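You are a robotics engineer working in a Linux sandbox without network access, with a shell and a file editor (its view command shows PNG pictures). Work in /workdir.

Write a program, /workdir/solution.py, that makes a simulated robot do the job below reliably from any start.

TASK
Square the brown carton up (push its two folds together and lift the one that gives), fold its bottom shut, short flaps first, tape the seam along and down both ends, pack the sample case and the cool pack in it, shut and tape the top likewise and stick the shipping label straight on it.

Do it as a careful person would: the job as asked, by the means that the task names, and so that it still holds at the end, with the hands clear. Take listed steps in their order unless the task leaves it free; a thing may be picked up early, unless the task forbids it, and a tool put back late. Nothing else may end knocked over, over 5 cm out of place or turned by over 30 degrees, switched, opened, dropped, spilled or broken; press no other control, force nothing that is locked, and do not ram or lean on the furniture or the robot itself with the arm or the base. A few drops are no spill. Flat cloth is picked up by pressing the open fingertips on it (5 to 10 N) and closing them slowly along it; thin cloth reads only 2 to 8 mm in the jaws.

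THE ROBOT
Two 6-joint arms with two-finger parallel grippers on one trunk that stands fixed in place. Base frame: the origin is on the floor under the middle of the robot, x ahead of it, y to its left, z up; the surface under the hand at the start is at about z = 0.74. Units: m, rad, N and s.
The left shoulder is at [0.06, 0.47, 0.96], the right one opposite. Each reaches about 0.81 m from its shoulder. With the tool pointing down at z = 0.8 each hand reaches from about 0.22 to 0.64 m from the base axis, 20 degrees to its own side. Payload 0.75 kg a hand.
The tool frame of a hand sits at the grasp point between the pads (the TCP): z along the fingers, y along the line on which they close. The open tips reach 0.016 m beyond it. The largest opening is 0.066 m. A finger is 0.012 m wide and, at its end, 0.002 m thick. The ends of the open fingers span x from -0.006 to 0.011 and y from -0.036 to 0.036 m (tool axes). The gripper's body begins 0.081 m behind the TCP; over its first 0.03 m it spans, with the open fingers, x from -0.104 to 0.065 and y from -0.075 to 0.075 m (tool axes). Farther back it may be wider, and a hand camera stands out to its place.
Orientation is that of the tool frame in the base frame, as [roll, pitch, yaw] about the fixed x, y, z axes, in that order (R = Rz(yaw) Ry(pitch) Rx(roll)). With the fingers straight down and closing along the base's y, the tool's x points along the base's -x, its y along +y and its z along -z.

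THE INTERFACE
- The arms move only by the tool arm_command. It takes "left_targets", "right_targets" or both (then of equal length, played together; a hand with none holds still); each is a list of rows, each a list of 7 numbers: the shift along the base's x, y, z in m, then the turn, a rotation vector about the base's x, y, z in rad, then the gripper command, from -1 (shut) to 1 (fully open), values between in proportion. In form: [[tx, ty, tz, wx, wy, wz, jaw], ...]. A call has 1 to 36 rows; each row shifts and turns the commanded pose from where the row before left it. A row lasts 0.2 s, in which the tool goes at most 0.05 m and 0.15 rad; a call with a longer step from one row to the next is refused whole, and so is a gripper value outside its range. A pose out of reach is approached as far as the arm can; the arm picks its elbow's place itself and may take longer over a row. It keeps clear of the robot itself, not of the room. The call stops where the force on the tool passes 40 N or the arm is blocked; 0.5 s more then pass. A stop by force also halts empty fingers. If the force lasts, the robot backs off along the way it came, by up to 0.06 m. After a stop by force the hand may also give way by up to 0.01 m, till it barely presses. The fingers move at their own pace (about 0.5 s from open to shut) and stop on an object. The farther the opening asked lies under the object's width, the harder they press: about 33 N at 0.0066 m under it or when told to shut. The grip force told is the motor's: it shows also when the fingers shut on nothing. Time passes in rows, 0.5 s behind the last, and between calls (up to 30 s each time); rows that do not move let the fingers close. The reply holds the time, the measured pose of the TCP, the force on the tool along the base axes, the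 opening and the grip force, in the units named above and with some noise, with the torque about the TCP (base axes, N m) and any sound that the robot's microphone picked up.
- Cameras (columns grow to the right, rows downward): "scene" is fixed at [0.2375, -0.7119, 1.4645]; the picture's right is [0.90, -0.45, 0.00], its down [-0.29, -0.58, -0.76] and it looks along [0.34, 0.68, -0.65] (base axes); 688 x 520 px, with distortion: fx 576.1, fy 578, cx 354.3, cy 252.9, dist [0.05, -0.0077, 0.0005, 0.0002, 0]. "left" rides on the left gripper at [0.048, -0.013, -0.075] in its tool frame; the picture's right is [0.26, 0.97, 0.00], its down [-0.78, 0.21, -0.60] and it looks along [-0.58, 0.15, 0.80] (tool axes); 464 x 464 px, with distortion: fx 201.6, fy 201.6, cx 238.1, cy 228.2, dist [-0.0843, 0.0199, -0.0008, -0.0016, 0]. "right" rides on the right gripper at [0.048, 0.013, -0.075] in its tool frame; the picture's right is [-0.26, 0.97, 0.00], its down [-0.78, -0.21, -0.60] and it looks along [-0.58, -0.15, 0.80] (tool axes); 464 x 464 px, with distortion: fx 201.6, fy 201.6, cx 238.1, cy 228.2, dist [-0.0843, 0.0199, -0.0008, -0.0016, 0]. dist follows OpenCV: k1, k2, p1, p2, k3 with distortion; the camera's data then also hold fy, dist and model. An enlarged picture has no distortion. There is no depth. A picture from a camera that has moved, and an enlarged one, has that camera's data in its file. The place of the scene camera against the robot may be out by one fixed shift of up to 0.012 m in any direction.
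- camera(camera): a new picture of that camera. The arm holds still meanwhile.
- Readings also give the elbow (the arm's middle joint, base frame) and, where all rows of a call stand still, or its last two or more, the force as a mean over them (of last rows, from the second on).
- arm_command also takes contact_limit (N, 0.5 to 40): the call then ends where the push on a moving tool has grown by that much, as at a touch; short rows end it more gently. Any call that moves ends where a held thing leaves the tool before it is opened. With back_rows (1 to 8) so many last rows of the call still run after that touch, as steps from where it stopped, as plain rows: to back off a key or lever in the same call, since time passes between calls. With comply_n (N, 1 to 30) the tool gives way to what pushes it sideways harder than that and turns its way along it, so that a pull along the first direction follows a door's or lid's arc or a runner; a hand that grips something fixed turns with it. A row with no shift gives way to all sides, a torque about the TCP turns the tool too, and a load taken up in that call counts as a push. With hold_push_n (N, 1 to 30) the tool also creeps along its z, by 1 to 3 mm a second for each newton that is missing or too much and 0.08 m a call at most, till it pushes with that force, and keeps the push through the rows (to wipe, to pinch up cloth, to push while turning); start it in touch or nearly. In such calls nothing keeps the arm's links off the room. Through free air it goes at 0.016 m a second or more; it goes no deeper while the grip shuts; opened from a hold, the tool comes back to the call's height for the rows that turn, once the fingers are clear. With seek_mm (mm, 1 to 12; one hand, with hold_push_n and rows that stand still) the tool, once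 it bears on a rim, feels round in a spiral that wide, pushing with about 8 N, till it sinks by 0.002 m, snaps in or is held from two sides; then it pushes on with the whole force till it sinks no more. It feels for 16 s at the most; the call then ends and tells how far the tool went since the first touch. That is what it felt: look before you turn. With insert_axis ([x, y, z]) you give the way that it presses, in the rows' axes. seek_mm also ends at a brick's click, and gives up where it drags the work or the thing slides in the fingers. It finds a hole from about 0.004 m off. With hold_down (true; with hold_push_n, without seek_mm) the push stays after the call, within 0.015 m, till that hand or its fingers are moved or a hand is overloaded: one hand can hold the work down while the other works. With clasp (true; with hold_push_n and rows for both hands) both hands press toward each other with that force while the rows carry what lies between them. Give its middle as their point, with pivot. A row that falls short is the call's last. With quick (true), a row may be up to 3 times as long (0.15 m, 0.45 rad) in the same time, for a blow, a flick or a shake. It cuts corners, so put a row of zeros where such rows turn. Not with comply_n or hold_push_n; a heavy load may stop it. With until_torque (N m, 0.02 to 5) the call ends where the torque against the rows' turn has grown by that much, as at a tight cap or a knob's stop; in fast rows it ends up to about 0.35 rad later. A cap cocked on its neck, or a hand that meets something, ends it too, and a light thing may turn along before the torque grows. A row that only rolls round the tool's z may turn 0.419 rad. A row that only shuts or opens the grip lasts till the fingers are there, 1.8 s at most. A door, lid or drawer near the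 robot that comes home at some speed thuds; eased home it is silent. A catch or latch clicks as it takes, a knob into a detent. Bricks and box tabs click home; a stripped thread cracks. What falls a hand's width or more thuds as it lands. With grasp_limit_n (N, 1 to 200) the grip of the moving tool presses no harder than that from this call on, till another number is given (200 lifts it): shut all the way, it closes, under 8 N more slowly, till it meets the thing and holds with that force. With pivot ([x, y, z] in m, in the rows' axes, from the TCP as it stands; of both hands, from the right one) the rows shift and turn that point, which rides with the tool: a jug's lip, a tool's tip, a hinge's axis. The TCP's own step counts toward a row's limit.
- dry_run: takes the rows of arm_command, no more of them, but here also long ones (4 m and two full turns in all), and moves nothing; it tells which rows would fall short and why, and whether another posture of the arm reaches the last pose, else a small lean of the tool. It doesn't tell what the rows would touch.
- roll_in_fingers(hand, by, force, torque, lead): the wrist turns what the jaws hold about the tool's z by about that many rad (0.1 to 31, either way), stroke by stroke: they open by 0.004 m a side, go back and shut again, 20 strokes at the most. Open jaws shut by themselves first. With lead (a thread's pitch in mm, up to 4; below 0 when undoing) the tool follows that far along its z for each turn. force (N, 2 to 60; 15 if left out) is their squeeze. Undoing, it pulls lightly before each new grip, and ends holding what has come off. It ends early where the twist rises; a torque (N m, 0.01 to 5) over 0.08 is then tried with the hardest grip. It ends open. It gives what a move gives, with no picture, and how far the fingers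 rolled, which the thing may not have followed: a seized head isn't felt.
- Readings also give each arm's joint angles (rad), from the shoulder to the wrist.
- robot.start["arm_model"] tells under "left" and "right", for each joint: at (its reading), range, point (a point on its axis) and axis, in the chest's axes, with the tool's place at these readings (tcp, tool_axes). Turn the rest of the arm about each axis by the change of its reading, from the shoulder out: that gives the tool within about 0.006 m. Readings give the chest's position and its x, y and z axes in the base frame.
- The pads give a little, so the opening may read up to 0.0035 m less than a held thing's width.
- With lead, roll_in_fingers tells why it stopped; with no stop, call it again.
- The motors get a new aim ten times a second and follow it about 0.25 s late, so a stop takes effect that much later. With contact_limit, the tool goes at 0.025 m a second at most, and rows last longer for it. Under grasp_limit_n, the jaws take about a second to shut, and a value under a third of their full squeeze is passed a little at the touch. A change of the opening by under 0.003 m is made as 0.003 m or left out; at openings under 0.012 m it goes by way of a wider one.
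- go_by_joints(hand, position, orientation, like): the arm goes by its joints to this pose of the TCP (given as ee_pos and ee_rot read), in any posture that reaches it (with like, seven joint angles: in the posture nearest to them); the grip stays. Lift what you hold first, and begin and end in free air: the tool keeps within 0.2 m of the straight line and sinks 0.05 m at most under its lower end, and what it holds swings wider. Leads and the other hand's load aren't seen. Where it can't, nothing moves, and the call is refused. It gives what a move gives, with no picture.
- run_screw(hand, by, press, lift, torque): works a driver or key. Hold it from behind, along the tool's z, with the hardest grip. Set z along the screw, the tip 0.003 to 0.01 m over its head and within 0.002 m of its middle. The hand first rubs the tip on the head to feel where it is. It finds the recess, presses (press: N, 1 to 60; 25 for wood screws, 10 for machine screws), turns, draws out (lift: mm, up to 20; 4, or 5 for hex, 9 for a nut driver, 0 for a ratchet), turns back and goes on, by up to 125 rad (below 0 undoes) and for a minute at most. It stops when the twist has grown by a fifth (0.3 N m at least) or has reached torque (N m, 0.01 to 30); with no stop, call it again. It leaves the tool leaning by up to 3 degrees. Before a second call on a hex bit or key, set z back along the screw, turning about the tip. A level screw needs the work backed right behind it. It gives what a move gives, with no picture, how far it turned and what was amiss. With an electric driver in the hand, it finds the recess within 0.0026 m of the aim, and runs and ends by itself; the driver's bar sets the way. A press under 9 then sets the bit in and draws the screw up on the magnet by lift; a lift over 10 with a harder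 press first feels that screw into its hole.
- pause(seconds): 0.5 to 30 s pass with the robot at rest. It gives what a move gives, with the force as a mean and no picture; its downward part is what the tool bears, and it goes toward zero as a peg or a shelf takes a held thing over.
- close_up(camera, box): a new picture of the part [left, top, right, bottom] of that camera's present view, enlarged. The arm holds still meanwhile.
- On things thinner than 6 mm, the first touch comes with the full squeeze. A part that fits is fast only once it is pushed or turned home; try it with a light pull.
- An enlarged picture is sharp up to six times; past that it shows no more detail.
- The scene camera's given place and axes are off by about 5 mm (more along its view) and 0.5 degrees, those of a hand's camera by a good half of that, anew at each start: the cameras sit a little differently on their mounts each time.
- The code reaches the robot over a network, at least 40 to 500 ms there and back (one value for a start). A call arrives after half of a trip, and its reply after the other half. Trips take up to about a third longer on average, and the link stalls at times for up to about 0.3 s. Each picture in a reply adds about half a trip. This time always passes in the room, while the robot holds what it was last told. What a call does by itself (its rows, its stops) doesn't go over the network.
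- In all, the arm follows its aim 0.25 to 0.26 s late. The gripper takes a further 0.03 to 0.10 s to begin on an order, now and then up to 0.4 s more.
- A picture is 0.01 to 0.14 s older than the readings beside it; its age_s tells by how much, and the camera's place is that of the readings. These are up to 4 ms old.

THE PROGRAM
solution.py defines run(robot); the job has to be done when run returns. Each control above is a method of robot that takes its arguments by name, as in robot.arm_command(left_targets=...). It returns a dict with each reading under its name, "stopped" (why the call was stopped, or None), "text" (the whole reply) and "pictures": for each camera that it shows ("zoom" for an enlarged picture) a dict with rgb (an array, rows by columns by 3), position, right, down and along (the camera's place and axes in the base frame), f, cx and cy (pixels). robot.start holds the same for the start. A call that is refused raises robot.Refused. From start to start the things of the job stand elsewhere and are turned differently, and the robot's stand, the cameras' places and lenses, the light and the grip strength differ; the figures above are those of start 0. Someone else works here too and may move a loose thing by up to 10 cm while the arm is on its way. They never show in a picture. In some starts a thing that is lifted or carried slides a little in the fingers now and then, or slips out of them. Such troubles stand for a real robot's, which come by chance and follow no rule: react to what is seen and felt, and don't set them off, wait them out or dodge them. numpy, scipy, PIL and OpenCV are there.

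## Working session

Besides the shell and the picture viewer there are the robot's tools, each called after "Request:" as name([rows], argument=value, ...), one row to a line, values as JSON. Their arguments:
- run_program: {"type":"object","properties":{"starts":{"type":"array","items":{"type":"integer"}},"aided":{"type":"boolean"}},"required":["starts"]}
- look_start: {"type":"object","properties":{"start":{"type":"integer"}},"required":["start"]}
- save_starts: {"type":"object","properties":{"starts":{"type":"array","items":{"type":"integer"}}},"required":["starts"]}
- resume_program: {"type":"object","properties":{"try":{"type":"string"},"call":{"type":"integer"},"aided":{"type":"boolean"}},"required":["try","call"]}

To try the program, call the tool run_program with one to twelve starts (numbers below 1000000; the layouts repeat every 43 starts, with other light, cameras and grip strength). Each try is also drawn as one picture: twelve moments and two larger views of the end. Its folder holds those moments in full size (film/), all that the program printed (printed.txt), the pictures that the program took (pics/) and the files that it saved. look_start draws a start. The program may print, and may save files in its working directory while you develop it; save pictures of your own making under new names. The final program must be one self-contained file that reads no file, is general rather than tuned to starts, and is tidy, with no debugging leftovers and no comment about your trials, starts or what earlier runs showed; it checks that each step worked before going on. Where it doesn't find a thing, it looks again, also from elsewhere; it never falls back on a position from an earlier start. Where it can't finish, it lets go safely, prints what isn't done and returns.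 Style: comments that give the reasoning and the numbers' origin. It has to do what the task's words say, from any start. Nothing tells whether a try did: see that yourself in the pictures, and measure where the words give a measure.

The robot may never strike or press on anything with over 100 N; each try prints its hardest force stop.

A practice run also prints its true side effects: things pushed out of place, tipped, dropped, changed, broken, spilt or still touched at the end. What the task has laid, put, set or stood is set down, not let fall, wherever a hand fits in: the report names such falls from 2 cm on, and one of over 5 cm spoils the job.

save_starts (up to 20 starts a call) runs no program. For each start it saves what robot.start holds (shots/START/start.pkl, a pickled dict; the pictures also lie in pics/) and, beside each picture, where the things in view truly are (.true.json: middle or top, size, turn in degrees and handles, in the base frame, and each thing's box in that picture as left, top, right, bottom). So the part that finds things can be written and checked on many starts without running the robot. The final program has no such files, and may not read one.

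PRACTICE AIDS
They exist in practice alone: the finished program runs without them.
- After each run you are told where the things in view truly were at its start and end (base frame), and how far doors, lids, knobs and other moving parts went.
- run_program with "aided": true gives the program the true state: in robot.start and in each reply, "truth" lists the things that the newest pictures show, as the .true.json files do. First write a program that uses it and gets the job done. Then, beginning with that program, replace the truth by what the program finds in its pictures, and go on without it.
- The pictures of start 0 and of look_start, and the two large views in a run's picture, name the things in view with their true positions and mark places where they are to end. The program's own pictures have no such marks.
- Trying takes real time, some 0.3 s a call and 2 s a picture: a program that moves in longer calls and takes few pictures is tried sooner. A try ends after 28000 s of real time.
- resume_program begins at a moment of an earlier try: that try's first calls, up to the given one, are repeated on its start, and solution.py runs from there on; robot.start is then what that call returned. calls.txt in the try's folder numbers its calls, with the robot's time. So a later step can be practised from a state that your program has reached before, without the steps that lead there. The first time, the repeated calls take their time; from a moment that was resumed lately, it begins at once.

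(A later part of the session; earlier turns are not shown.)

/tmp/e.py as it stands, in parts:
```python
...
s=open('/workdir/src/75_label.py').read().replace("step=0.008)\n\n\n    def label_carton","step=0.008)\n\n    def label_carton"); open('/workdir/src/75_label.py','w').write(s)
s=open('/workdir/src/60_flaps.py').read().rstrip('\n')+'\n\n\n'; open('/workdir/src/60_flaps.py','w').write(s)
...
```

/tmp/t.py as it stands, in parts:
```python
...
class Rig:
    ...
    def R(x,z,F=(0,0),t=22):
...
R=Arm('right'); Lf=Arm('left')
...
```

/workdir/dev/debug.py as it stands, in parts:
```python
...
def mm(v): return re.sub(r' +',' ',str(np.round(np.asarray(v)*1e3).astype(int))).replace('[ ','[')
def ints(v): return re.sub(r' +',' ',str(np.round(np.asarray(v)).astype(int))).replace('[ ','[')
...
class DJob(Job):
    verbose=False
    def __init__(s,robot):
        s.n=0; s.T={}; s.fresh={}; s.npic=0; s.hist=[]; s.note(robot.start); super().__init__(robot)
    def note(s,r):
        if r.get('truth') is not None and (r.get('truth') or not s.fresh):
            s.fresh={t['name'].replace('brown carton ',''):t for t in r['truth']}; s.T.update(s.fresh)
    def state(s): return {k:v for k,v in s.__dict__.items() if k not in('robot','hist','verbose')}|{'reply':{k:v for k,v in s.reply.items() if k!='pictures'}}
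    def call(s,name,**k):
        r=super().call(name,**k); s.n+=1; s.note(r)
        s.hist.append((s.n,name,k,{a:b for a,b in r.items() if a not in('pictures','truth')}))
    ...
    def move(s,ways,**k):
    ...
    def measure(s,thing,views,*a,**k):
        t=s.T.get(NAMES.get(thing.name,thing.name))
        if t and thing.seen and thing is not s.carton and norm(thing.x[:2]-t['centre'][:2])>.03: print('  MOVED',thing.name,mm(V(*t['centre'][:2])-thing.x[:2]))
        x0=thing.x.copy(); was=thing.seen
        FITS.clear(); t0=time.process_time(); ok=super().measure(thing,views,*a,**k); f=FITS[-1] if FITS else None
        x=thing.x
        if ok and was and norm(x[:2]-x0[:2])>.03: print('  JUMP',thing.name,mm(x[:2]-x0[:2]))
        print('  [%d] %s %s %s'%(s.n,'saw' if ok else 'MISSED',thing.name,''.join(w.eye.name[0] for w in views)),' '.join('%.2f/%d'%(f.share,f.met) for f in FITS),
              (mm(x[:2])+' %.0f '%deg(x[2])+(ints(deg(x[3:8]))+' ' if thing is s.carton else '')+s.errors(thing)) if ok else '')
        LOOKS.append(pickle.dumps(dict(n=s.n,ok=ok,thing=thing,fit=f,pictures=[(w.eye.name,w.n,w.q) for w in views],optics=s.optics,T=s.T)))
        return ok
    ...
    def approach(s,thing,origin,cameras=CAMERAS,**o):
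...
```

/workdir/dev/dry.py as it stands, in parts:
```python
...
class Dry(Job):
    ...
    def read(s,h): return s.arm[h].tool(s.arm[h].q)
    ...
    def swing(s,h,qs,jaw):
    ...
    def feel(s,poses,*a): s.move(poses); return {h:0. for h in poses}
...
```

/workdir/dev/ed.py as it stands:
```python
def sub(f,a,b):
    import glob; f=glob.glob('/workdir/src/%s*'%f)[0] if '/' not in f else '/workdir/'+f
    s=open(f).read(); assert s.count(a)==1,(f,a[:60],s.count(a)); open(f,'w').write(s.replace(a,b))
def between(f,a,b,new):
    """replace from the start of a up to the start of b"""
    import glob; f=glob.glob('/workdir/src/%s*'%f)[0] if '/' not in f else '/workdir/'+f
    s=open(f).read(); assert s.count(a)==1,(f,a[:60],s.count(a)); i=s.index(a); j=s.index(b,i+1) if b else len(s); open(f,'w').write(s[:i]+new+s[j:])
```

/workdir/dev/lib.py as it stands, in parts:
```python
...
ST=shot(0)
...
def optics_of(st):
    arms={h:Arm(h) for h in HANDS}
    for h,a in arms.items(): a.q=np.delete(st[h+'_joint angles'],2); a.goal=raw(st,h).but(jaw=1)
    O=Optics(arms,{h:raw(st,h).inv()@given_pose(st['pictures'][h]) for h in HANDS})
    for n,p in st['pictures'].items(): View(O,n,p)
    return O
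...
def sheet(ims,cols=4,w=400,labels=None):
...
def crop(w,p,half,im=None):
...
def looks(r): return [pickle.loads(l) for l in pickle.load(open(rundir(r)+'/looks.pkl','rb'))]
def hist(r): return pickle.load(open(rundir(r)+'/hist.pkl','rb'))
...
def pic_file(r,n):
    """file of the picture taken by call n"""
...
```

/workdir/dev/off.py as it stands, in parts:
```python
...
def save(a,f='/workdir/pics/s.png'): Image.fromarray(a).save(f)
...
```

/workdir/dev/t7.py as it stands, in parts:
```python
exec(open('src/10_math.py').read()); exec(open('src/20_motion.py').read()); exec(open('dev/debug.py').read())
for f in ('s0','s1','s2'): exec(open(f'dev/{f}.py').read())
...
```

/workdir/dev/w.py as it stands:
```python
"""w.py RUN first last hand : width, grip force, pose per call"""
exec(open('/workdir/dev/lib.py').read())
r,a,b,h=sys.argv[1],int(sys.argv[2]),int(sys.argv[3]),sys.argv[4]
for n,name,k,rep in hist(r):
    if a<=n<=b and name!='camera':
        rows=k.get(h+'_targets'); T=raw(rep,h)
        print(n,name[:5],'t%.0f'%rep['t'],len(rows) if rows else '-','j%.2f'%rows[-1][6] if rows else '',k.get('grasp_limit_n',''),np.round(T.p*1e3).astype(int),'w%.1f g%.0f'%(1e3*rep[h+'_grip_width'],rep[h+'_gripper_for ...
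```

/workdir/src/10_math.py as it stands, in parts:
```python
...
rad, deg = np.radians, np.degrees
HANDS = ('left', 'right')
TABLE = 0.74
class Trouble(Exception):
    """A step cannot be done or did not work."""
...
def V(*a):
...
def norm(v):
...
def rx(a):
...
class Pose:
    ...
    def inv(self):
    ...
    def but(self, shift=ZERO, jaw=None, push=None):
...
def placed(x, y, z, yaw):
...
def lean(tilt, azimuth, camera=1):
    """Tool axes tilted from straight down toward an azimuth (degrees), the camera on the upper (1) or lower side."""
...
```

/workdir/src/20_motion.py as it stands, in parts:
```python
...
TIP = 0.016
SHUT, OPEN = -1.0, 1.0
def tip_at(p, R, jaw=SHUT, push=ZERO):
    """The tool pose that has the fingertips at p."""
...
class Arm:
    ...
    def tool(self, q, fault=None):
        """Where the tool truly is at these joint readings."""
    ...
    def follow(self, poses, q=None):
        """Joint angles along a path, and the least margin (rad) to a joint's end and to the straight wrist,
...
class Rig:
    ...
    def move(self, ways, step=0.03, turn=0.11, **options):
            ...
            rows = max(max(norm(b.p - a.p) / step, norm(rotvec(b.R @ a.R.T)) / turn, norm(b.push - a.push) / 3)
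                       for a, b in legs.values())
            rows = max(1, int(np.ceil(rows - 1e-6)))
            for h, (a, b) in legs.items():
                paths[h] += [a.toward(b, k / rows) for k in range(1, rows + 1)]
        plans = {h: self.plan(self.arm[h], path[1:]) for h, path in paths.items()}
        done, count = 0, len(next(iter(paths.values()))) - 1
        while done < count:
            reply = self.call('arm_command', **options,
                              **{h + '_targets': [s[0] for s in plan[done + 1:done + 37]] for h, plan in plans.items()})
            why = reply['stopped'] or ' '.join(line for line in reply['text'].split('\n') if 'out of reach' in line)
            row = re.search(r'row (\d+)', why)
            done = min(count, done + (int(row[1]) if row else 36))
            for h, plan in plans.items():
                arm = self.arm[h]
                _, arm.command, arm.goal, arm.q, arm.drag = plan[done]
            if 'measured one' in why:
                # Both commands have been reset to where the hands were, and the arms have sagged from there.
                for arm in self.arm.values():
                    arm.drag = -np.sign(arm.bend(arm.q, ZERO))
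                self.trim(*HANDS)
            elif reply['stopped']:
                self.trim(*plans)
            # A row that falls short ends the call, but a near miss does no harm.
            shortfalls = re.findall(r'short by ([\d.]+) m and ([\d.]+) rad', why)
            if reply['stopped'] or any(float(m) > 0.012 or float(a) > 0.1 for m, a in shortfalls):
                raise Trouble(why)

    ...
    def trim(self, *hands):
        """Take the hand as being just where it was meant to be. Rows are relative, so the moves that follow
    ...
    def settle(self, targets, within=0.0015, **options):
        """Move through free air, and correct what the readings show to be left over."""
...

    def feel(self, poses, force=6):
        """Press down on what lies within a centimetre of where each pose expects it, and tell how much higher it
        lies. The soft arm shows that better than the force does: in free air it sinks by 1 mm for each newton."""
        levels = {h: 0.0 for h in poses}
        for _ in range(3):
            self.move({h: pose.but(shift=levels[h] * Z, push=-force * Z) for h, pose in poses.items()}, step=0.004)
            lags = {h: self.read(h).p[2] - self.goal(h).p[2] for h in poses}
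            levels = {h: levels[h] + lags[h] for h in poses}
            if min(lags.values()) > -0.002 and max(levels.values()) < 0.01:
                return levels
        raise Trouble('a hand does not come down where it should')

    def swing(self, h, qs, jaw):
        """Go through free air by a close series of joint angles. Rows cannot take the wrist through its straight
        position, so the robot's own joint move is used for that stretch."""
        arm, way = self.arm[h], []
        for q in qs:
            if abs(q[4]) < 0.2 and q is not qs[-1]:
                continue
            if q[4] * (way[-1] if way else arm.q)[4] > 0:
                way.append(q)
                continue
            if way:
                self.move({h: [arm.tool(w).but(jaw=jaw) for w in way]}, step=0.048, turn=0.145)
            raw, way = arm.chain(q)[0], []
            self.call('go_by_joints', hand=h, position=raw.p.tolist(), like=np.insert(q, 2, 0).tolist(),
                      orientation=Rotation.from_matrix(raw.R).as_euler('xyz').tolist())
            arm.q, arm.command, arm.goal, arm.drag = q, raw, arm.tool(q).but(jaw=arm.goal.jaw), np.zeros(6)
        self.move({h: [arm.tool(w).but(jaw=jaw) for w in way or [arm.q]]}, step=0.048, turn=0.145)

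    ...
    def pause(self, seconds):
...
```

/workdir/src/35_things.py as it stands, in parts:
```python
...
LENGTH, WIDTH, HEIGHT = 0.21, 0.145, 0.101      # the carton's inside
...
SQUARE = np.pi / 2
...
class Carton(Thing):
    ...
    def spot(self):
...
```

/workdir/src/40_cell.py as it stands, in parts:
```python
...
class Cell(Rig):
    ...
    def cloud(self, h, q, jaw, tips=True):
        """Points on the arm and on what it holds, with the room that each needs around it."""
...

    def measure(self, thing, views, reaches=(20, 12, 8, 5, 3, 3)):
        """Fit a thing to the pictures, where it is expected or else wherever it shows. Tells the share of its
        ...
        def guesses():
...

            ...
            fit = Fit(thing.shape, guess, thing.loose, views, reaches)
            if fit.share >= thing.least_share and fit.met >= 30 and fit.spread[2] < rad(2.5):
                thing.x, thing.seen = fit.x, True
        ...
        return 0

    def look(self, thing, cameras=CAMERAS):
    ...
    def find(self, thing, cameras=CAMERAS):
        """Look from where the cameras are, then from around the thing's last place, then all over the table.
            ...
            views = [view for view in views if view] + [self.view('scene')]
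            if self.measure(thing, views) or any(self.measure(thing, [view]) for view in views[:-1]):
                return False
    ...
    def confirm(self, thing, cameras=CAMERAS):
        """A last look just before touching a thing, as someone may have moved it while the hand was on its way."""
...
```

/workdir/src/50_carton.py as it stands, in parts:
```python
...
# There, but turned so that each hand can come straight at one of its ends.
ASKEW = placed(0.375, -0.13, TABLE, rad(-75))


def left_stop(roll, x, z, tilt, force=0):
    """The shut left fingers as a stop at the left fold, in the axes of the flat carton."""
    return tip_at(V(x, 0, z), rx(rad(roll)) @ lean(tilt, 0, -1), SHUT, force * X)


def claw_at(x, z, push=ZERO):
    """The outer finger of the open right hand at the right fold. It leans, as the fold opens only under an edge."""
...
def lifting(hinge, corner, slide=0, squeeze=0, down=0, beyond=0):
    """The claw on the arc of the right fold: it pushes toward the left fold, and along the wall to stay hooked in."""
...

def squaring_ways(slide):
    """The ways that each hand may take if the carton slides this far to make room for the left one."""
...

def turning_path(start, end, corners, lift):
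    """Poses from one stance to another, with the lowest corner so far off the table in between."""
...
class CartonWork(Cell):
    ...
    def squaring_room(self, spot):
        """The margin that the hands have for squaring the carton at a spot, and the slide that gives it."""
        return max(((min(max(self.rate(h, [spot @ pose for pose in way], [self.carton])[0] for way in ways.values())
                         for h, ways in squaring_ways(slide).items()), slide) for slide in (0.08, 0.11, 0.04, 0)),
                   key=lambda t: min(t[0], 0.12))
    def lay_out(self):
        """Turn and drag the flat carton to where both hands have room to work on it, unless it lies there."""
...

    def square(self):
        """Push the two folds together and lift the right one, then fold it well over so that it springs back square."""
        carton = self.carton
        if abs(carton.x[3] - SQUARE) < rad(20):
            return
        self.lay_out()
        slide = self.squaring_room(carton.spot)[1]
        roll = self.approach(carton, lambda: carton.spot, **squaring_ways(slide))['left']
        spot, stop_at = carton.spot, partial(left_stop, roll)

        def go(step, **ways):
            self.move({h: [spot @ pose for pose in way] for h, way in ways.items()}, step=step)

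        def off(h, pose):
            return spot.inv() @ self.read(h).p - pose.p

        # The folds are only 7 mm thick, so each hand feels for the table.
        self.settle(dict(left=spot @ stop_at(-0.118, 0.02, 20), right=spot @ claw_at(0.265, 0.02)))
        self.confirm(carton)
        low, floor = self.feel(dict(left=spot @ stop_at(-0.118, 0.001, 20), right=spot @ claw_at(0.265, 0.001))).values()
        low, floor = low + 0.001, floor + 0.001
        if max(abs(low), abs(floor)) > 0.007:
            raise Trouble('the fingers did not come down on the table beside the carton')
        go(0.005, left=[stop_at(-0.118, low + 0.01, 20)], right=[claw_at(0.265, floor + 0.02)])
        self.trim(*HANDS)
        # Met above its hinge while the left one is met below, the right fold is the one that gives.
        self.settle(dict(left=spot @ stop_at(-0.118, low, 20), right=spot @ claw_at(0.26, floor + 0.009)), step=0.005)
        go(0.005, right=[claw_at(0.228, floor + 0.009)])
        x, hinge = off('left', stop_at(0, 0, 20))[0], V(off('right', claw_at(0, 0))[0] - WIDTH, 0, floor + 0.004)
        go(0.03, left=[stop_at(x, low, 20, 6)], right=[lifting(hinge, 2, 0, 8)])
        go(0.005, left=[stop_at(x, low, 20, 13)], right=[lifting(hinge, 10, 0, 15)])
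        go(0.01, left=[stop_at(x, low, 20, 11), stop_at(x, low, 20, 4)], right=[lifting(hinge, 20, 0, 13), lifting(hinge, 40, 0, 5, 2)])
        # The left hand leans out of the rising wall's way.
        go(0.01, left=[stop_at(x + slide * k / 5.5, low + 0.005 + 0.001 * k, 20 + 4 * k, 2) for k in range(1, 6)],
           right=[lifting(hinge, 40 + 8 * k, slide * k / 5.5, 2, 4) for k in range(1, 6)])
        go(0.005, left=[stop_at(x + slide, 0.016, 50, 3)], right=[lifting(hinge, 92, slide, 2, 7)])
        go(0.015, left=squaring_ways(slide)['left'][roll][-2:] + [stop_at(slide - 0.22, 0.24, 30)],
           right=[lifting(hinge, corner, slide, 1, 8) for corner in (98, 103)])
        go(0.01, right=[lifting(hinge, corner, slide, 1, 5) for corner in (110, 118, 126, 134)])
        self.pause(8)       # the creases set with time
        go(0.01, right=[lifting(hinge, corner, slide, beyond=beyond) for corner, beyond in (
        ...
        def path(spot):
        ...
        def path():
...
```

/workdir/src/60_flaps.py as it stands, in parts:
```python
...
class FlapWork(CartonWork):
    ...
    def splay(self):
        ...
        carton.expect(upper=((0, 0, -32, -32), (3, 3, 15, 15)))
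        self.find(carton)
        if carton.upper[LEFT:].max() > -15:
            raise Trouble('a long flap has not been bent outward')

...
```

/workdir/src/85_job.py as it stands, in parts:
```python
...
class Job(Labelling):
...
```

```bash
cd /workdir; cat > /tmp/a.py <<'E'
exec(open('/workdir/dev/lib.py').read())
r='082_start1024'
C=[n for n,name,k,_ in hist(r) if name=='camera' and k['camera']=='scene' and n>346]
ims=[np.array(Image.open(pic_file(r,n)).convert('RGB')) for n in [C[0]]]
for n in (65,):ims.append(np.array(Image.open(pic_file(r,n)).convert('RGB')))
sheet(ims,2,688)
im=Image.open('/workdir/pics/s.png'); im.crop((0,0,1376,520)).save('/workdir/pics/s.png')
E
python3 /tmp/a.py; sed -n '/^== 1 /,/^== 2/p' runs/082_start1024/log.txt | cut -c1-150 | head -30; python3 dev/w.py 082_start1024 59 64 right;python3 dev/w.py 082_start1024 62 64 left
```

```text
== 1 square the carton up (call 19, t 39, real 51)
  [23] saw carton slr 0.98/311 [370 21] -102 [2 0 0 0 0] e[0 0] 0.5 | bw:2 
  approach {'r': ((10, 0), 25)}
  [29] saw carton slr 0.96/258 [370 20] -102 [2 0 0 0 0] e[0 -1] 0.5 | bw:2 
  [43] saw carton slr 0.98/294 [368 -36] -101 [2 0 0 0 0] e[1 -1] -0.4 | bw:2 
  [48] saw carton slr 1.00/297 [368 -36] -101 [2 0 0 0 0] e[1 -1] -0.4 | bw:2 
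  approach {'l': (-16, 11), 'r': (0, 21)}
  [54] saw carton slr 0.97/250 [368 -36] -101 [2 0 0 0 0] e[1 -1] -0.4 | bw:2 
  STOP 64 stopped in row 10 (right hand): the force on the tool passed its limit at 42 N (the readings are from after the stop); the commanded pose is
Could not square the carton up: stopped in row 10 (right hand): the force on the tool passed its limit at 42 N (the readings are from after the stop);
  RETRY 64 [0.11 0.21 0.11 0.21]
  [64]  |l[396 60 759] e[0 0 0] F[0 -4 2] w0 |r[354 -246 898] e[0 0 0] F[2 0 1] w66 C[374 -59 742] y-97 t0 bw:17 
  [78] MISSED carton slrlr 0.63/328 0.68/357 0.68/356 0.68/357 
  [78] saw carton slrlr 0.98/516 [375 -59] -97 [14 0 0 0 0] e[1 0] 0.2 | bw:13 
  [78] saw carton slrlr 0.98/516 [375 -59] -97 [14 0 0 0 0] e[1 0] 0.2 | bw:13 
  [78] MISSED carton slrlr 0.19/98 0.13/63 0.26/122 0.26/122 
  [83] saw carton slr 0.99/310 [375 -59] -97 [14 0 0 0 0] e[1 0] 0.1 | bw:13 
  approach {'l': (0, 18), 'r': (0, 11)}
  [88] saw carton slr 0.95/277 [375 -59] -97 [14 0 0 0 0] e[1 0] 0.1 | bw:13 
  STOP 99 stopped in row 7 (left hand): the arm was blocked (hand on something outside); the commanded pose is now the measured one
Could not square the carton up: stopped in row 7 (left hand): the arm was blocked (hand on something outside); the commanded pose is now the measured 
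  RETRY 99 [0.11 0.11 0.18 0.12]
  [99]  |l[392 43 759] e[0 0 0] F[-2 5 1] w0 |r[376 -188 916] e[0 0 0] F[3 1 1] w66 C[379 -76 762] y-96 t9 bw:67 ft:1 
  [113] saw carton slrlr 0.98/521 [387 -70] -96 [21 0 0 0 0] e[1 1] 0.1 | bw:20 ft:1 
  [113] saw carton slrlr 0.98/521 [387 -70] -96 [21 0 0 0 0] e[1 1] 0.1 | bw:20 ft:1 
  [113] saw carton slrlr 0.98/521 [387 -70] -96 [21 0 0 0 0] e[1 1] 0.1 | bw:20 ft:1 
  [113] MISSED carton slrlr 0.39/186 0.31/159 0.41/194 0.41/194 
  [117] saw carton slr 0.94/245 [387 -70] -96 [21 0 0 0 0] e[1 1] 0.1 | bw:20 ft:1 
  approach {'r': ((10, 0), 25)}
  [121] saw carton slr 0.94/229 [389 -66] -96 [12 0 0 0 0] e[2 0] -0.3 | bw:12 
59 arm_c t77 1 j1.00  [ 313 -261  774] w66.0 g0 [-3  0  2] 
60 arm_c t79 7 j1.00  [ 326 -244  770] w66.0 g0 [ -7 -13   6] 
61 arm_c t80 3 j1.00  [ 320 -244  772] w66.0 g0 [ 2 -7 -4] 
62 arm_c t82 5 j1.00  [ 320 -243  790] w66.0 g0 [ -4 -20  -4] 
63 arm_c t84 9 j1.00  [ 341 -236  853] w66.0 g1 [ -3 -23   2] 
64 arm_c t87 10 j1.00  [ 351 -246  895] w66.0 g0 [2 0 1] stopped in row 10 (right hand)
62 arm_c t82 5 j-1.00  [391  82 754] w0.0 g24 [ 8 10  7] 
63 arm_c t84 9 j-1.00  [391  85 754] w0.0 g24 [4 4 8] 
64 arm_c t87 10 j-1.00  [390  58 753] w0.0 g24 [ 0 -4  2] stopped in row 10 (right hand)
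```

View /workdir/pics/s.png

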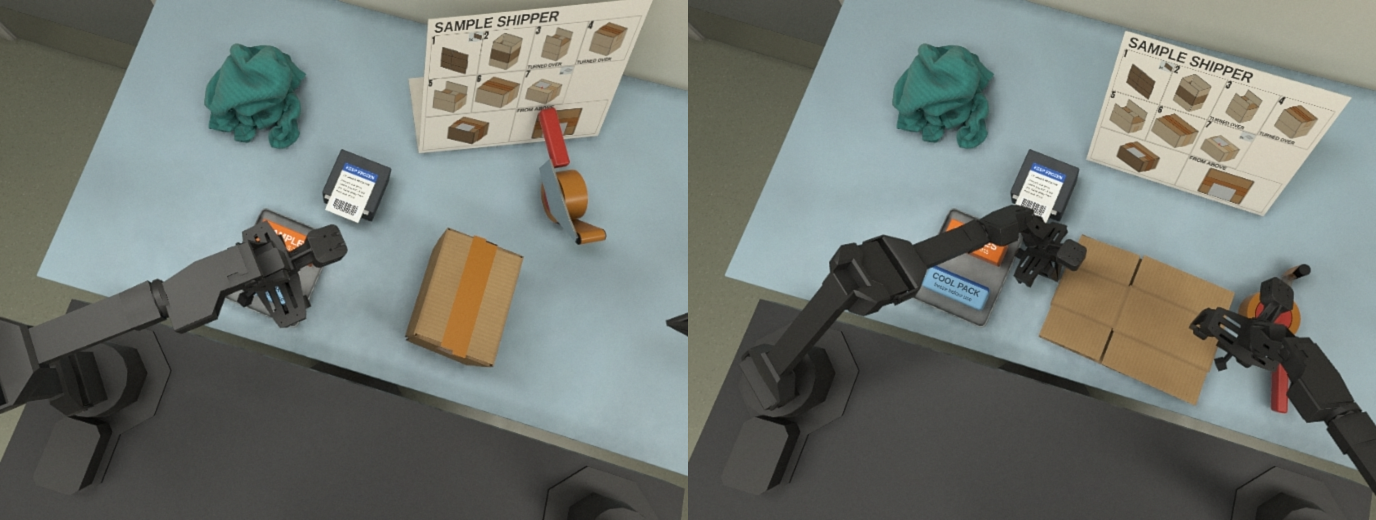

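```bash
cd /workdir; cat > /tmp/a.py <<'E'
exec(open('/workdir/dev/lib.py').read())
def trace(r,a,b,look):
    L=[l for l in looks(r) if l['n']==look][0]; O=L['optics']; spot=L['thing'].spot
    for n,name,k,rep in hist(r):
        if a<=n<=b and name=='arm_command':
            o='%d '%n
            for h in HANDS:
                T=O.eye[h].arm.tool(np.delete(rep[h+'_joint angles'],2)); tip=T@(TIP*Z)
                if h=='right': tip=tip+0.033*T.R[:,1]*np.sign((spot.R.T@T.R)[0,1])
                o+=' %s%s F%s'%(h[0],np.round(1e3*(spot.inv()@tip)).astype(int),np.round(spot.R.T@V(*rep[h+'_contact_force'])).astype(int))
            print(re.sub(r' +',' ',o).replace('[ ','['))
trace('082_start1003',31,43,30); print(); trace('082_start1024',55,64,54)
E
python3 /tmp/a.py
```

```text
31 l[-116 -1 4] F[-5 1 7] r[268 0 3] F[0 1 2]
32 l[-117 -1 13] F[1 1 -3] r[268 -1 26] F[0 2 -3]
33 l[-118 1 5] F[1 0 2] r[260 4 15] F[0 0 2]
34 l[-117 -1 4] F[-4 1 1] r[259 0 11] F[1 1 1]
35 l[-116 -1 4] F[-4 2 2] r[261 -2 11] F[-1 -2 0]
36 l[-116 -1 5] F[-4 0 1] r[230 -1 13] F[2 8 -2]
37 l[-109 -1 8] F[-5 1 2] r[194 4 15] F[0 1 -2]
38 l[-102 -1 11] F[-2 0 1] r[161 1 31] F[1 1 -2]
39 l[-105 1 10] F[1 0 2] r[166 0 96] F[0 2 -3]
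40 l[-39 -1 17] F[-4 1 3] r[175 -2 140] F[0 2 -3]
41 l[-33 1 18] F[2 1 2] r[158 -6 135] F[1 6 -1]
42 l[-138 -1 243] F[1 1 -3] r[142 -7 130] F[0 5 -2]
43 l[-138 -1 244] F[1 0 -3] r[81 -1 110] F[1 0 2]

55 l[-117 -1 4] F[-5 -8 16] r[267 -1 1] F[3 -3 6]
56 l[-119 -5 7] F[1 2 -4] r[266 -2 21] F[0 -1 -3]
57 l[-117 1 6] F[-2 -3 2] r[257 4 13] F[1 -2 3]
58 l[-116 4 6] F[-2 -7 2] r[262 -3 9] F[-1 0 3]
59 l[-117 0 4] F[4 6 6] r[259 1 10] F[1 -3 1]
60 l[-119 -1 4] F[2 2 9] r[240 8 5] F[14 -5 5]
61 l[-119 -2 4] F[-3 6 7] r[240 4 7] F[6 3 -4]
62 l[-118 -1 4] F[-12 6 7] r[239 2 26] F[21 0 -4]
63 l[-120 -2 3] F[-4 3 8] r[227 17 91] F[23 1 2]
64 l[-91 5 6] F[4 0 2] r[235 28 133] F[-1 2 1]
```

```bash
cd /workdir; cat > /tmp/e.py <<'E'
exec(open('/workdir/dev/ed.py').read())
between('20',"    def feel(self","    def swing(self",'''    def feel(self, poses):
        """Come down on what lies within a centimetre of where each pose expects it, and tell how much higher it lies.
        The force is too uncertain to show a light touch, but the fingertips no longer follow."""
        heights, sinking = {h: np.inf for h in poses}, list(poses)
        for z in np.arange(0.006, -0.015, -0.0025):
            self.move({h: poses[h].but(shift=z * Z) for h in sinking}, step=0.004)
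            before, heights = heights, {h: (self.read(h) @ (TIP * Z) - poses[h] @ (TIP * Z))[2] for h in poses}
            sinking = [h for h in sinking if before[h] - heights[h] > 0.001 or heights[h] < z + 0.001]
            if not sinking:
                return heights
        raise Trouble('the %s hand does not come down on anything' % sinking[0])

''')
sub('20',"""            # A row that falls short""","""            # Card that slides off a fingertip counts as a held thing lost, too.
            if 'left the tool' in why and not any(self.arm[h].held for h in ways):
                return self.move({h: path[done:] for h, path in paths.items()}, step, turn, **options)
            # A row that falls short""")
between('50',"def left_stop(","def claw_at(",'''def left_stop(roll, x, z, corner, force=0):
    """The shut left fingers as a stop at the left fold, in the axes of the flat carton. They lean out of the way
    of the wall as that rises."""
    tilt = np.interp(corner, (40, 80, 92), (20, 40, 50))
    return tip_at(V(x, 0, z), rx(rad(roll)) @ lean(tilt, 0, -1), SHUT, force * X)


''')
between('50',"def squaring_ways(","def turning_path(",'''def squaring_ways(slide, corner):
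    """The ways that each hand may take if the carton slides this far to make room for the left one."""
    stops = ((-0.12, 0.09, corner), (-0.118, 0.002, corner), (slide - 0.115, 0.016, 92), (slide - 0.13, 0.05, 90), (slide - 0.17, 0.12, 86))
    outside = lifting(HINGE + 0.02 * X, corner)
    return dict(left={roll: [left_stop(roll, *stop) for stop in stops] for roll in (0, -16, 16)},
                right={0: [outside.but(shift=0.08 * Z), outside.but(shift=-0.007 * Z), lifting(HINGE, max(corner, 40)),
                           lifting(HINGE, 92, slide), lifting(HINGE, 134, slide)]})


''')
sub('50',"ASKEW = placed(0.375, -0.13, TABLE, rad(-75))\n","""ASKEW = placed(0.375, -0.13, TABLE, rad(-75))
# The crease about which the right wall rises, in the axes of the flat carton.
HINGE = V(0.1, 0, 0.004)
# How the carton is opened: its corner angle, the left hand's push, the right one's toward it and along the wall (N).
OPENING = ((2, 6, 8, 0), (10, 13, 15, 0), (22, 11, 13, 0), (40, 4, 5, 2), (48, 2, 2, 4), (80, 2, 2, 4), (92, 3, 2, 7))
""")
sub('50',"for h, ways in squaring_ways(slide).items()), slide)","for h, ways in squaring_ways(slide, deg(self.carton.x[3])).items()), slide)")
between('50',"    def square(self):","        self.pause(8)  ",'''    def square(self):
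        """Push the two folds together and lift the right one, then fold it well over so that it springs back square."""
        carton = self.carton
        if abs(carton.x[3] - SQUARE) < rad(20):
            return
        if carton.x[3] < rad(12):
            self.lay_out()
        slide = self.squaring_room(carton.spot)[1]
        roll = self.approach(carton, lambda: carton.spot, **squaring_ways(slide, deg(carton.x[3])))['left']
        spot, start, stop_at = carton.spot, max(2, deg(carton.x[3])), partial(left_stop, roll)
        outside = lifting(HINGE + 0.02 * X, start)

        def go(step, **ways):
            self.move({h: [spot @ pose for pose in way] for h, way in ways.items()}, step=step)

        def off(h, pose):
            return spot.inv() @ (self.read(h) @ (TIP * Z)) - pose @ (TIP * Z)

        def tips():
            return off('left', stop_at(0, 0, start)), off('right', claw_at(0, 0))

        def meet_fold(height):
            """Nudge the carton against the left hand. More than a touch would bend the arm off the fold's height."""
            self.settle(dict(left=spot @ stop_at(-0.118, low, start), right=spot @ outside.but(shift=(height + 0.005) * Z)), step=0.008)
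            rise = 0
            for x in (0.015, 0.008, 0.002, -0.002, -0.005, -0.008, -0.011, -0.014, -0.017):
                pose = lifting(HINGE + V(x, 0, height), start)
                go(0.005, right=[pose.but(shift=rise * Z)])
                lag = off('right', pose)
                rise -= 0.7 * lag[2]
                if x < 0 and lag[0] - tips()[0][0] - 0.118 > 0.0045:
                    return True
            return False

        def open_to(corners):
            ways = dict(left=[], right=[])
            for corner in corners:
                push, squeeze, down = [np.interp(max(corner, 2 * start - 4), *np.transpose(OPENING)[[0, k]]) for k in (1, 2, 3)]
                moved = slide * np.interp(corner, (max(40, start), 84), (0, 1))
                ways['left'].append(stop_at(x + moved, low + np.interp(corner, (40, 48, 80, 92), (0, 0.006, 0.01, 0.014)), corner, push))
                ways['right'].append(lifting(hinge, corner, moved, squeeze, down))
            go(0.005 if corners[-1] < 30 else 0.01, **ways)

        # The folds are only 7 mm thick, so the hands feel for the table.
        self.settle(dict(left=spot @ stop_at(-0.118, 0.02, start), right=spot @ outside.but(shift=0.012 * Z)))
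        self.confirm(carton)
        felt = self.feel(dict(left=spot @ stop_at(-0.118, 0, start), **dict(right=spot @ claw_at(0.265, 0)) if start < 6 else {}))
        low, height = felt['left'] + 0.0005, felt.get('right', 0) + 0.0005
        if max(abs(low), abs(height)) > 0.008:
            raise Trouble('the fingers did not come down on the table beside the carton')
        # Met above its hinge while the left one is met below, the right fold is the one that gives.
        for _ in range(5):
            go(0.008, left=[stop_at(-0.118, low + 0.008, start)], right=[outside.but(shift=(height + 0.012) * Z)])
            self.trim(*HANDS)
            if not meet_fold(height):
                height -= 0.003
                continue
            left, right = tips()
            x, hinge = left[0], V(right[0] - WIDTH * np.cos(rad(start)), 0, HINGE[2] + height)
            open_to([start, start + 8, start + 20])
            if norm(np.subtract(*tips())) < norm(left - right) - 0.0035:
                break
            open_to([start])
            height += 0.002
        else:
            raise Trouble('neither fold gives')
        open_to([corner for corner in (40, 48, 56, 64, 72, 80, 86, 92) if corner > start + 20])
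        go(0.015, left=squaring_ways(slide, start)['left'][roll][-2:] + [stop_at(slide - 0.22, 0.24, 60)],
           right=[lifting(hinge, corner, slide, 1, 8) for corner in (98, 103)])
        go(0.01, right=[lifting(hinge, corner, slide, 1, 5) for corner in (110, 118, 126, 134)])
''')
sub('50',"""        self.find(carton)
        if abs(carton.x[3] - SQUARE) > rad(20):
""","""        if not self.look(carton) or abs(carton.x[3] - SQUARE) > rad(20):
""")
sub('50',"changes","changes") if 0 else None
sub('40',"or any(self.measure(thing, [view]) for view in views[:-1]):","or any(self.measure(thing, [view], least=0.85) for view in views[:-1]):")
sub('40',"def measure(self, thing, views, reaches=(20, 12, 8, 5, 3, 3)):","def measure(self, thing, views, reaches=(20, 12, 8, 5, 3, 3), least=0):")
sub('40',"fit.share >= thing.least_share and","fit.share >= max(least, thing.least_share) and")
sub('dev/debug.py',"print('  MOVED'","s.moved!=thing.name and setattr(s,'moved',thing.name) is None and print('  MOVED'")
sub('dev/debug.py',"    verbose=False\n","    verbose=False; moved=None\n")
E
python3 /tmp/e.py; cat > /tmp/a.py <<'E'
exec(open('/workdir/dev/lib.py').read())
r='082_start1010'; b=Job.__new__(Job); b.__dict__.update(state(r,2))
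for n,name,k,rep in hist(r):
    if n==101:
        print(rep['text'][:330])
        q=np.delete(rep['right_joint angles'],2); a=b.arm['right']; a.fault=a.fault*0; P,rr=b.cloud('right',q,-1)
        K,half=placed(-.03,0,.41,0),V(.2,.35,.4); d=np.abs((P-K.p)@K.R)-half; g=np.linalg.norm(np.maximum(d,0),axis=1)-rr
        T=a.tool(q); print(T.p,T.R)
        for i in np.argsort(g)[:4]: print(i,np.round(P[i],3)*1e3,1e3*(T.inv()@P[i]),round(g[i],3))
print(ST['arm_model']['right'].keys())
E
python3 /tmp/a.py; sed -n '/^== 2 /,/RETRY/p' runs/082_start1010/log.txt | cut -c1-130;  sed -n '/^== 7 /,/RETRY/p' runs/082_start1010/log.txt | cut -c1-130; sed -n '/RETRY 275/,/RETRY 319/p' runs/082_start1002/log.txt | cut -c1-110 | grep -v "|l" | grep "held\|31[5-9]\]"
```

```text
t: 153.5
left_ee_pos: [0.3349, -0.1305, 0.8182]
left_ee_rot: [1.834, 0.442, 0.429]
left_contact_force: [-2.5, 3.9, 3.7]
left_wrist_torque: [0.13, -0.01, -0.02]
left_grip_width: 0.0
left_gripper_force: 25.0
left_joint angles: [1.094, 0.918, 0.0, 1.522, -0.262, -0.646, -0.944]
left_elbow: [0.186, 0.2262, 1.0951]
right_ee_pos: [0.3
[ 0.31 -0.44  0.84] [[ 0.71 -0.45  0.54]
 [-0.61 -0.01  0.79]
 [-0.36 -0.89 -0.28]]
13 [ 181. -438.  877.] [-104.   25.  -81.] 0.111
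14 [ 212. -465.  861.] [-60.  25. -81.] 0.133
3 [ 203. -438.  922.] [-104.  -25.  -81.] 0.146
11 [ 217. -490.  803.] [-20.  75. -81.] 0.147
dict_keys(['at', 'range', 'point', 'axis', 'slides', 'tcp', 'tool_axes'])
== 2 turn it bottom up (call 91, t 137, real 174)
  [100] saw carton slr 0.96/215 [332 -285] -94 [91 0 1 0 0] e[0 -1] 0.4 | bw:90 
  approach {'l': (0, 6), 'r': (0, 20)}
  STOP 101 right hand out of reach, approached as far as the arm can: row 2 (row 2: the arm would meet the robot's body; short by 
Could not turn it bottom up: right hand out of reach, approached as far as the arm can: row 2 (row 2: the arm would meet the robot
  RETRY 101 [0.06 0.21 0.07 0.2 ]
== 7 tip the carton on its end (call 368, t 582, real 641)
  [373] saw carton slr 0.93/176 [388 -135] -3 [88 90 90 90 89] e[-1 2 -1] 0.3 | bb:90 bt:1 bw:87 fb:90 lb:92 lt:1 rb:92 
  approach {'l': (0, 12), 'r': (0, 25)}
  [379] MISSED carton slr 0.68/205 0.66/198 0.67/201 0.66/198 
  [388] saw carton slr 0.82/165 [389 -129] -2 [87 90 90 90 89] e[1 2 0] -86.0 | bb:90 bw:87 fb:90 lb:91 lt:1 rb:91 
== 8 stand it upright (call 389, t 626, real 686)
Could not stand it upright: the left hand has no room to get at the carton.
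  RETRY 389 [ 0.25  0.25  0.04 -0.  ]
  [301] held 0.33/24 d[-6 1 -1] [1 2 3] est[140 -2 -60] s-10 true[136 60 -54] s-11 T-0.00 w22
  [315] mv est[72 0 15] s-25 true[122 54 -11] s-8 T-0.84 w25 
  [315] WALL 5.0 tw16 sh[1 1 2]
  [316] mv est[120 -2 15] s-5 true[142 45 7] s2 T0.06 w22 
  [317] held 0.31/25 d[-1 0 -1] [0 2 -8] est[120 -2 15] s-5 true[140 45 7] s1 T0.06 w22
  [318] mv est[93 0 19] s-0 true[108 43 14] s5 T-0.01 w22 
  [319] mv est[105 -16 -18] s4 true[122 27 -24] s10 T-0.09 w22 
```

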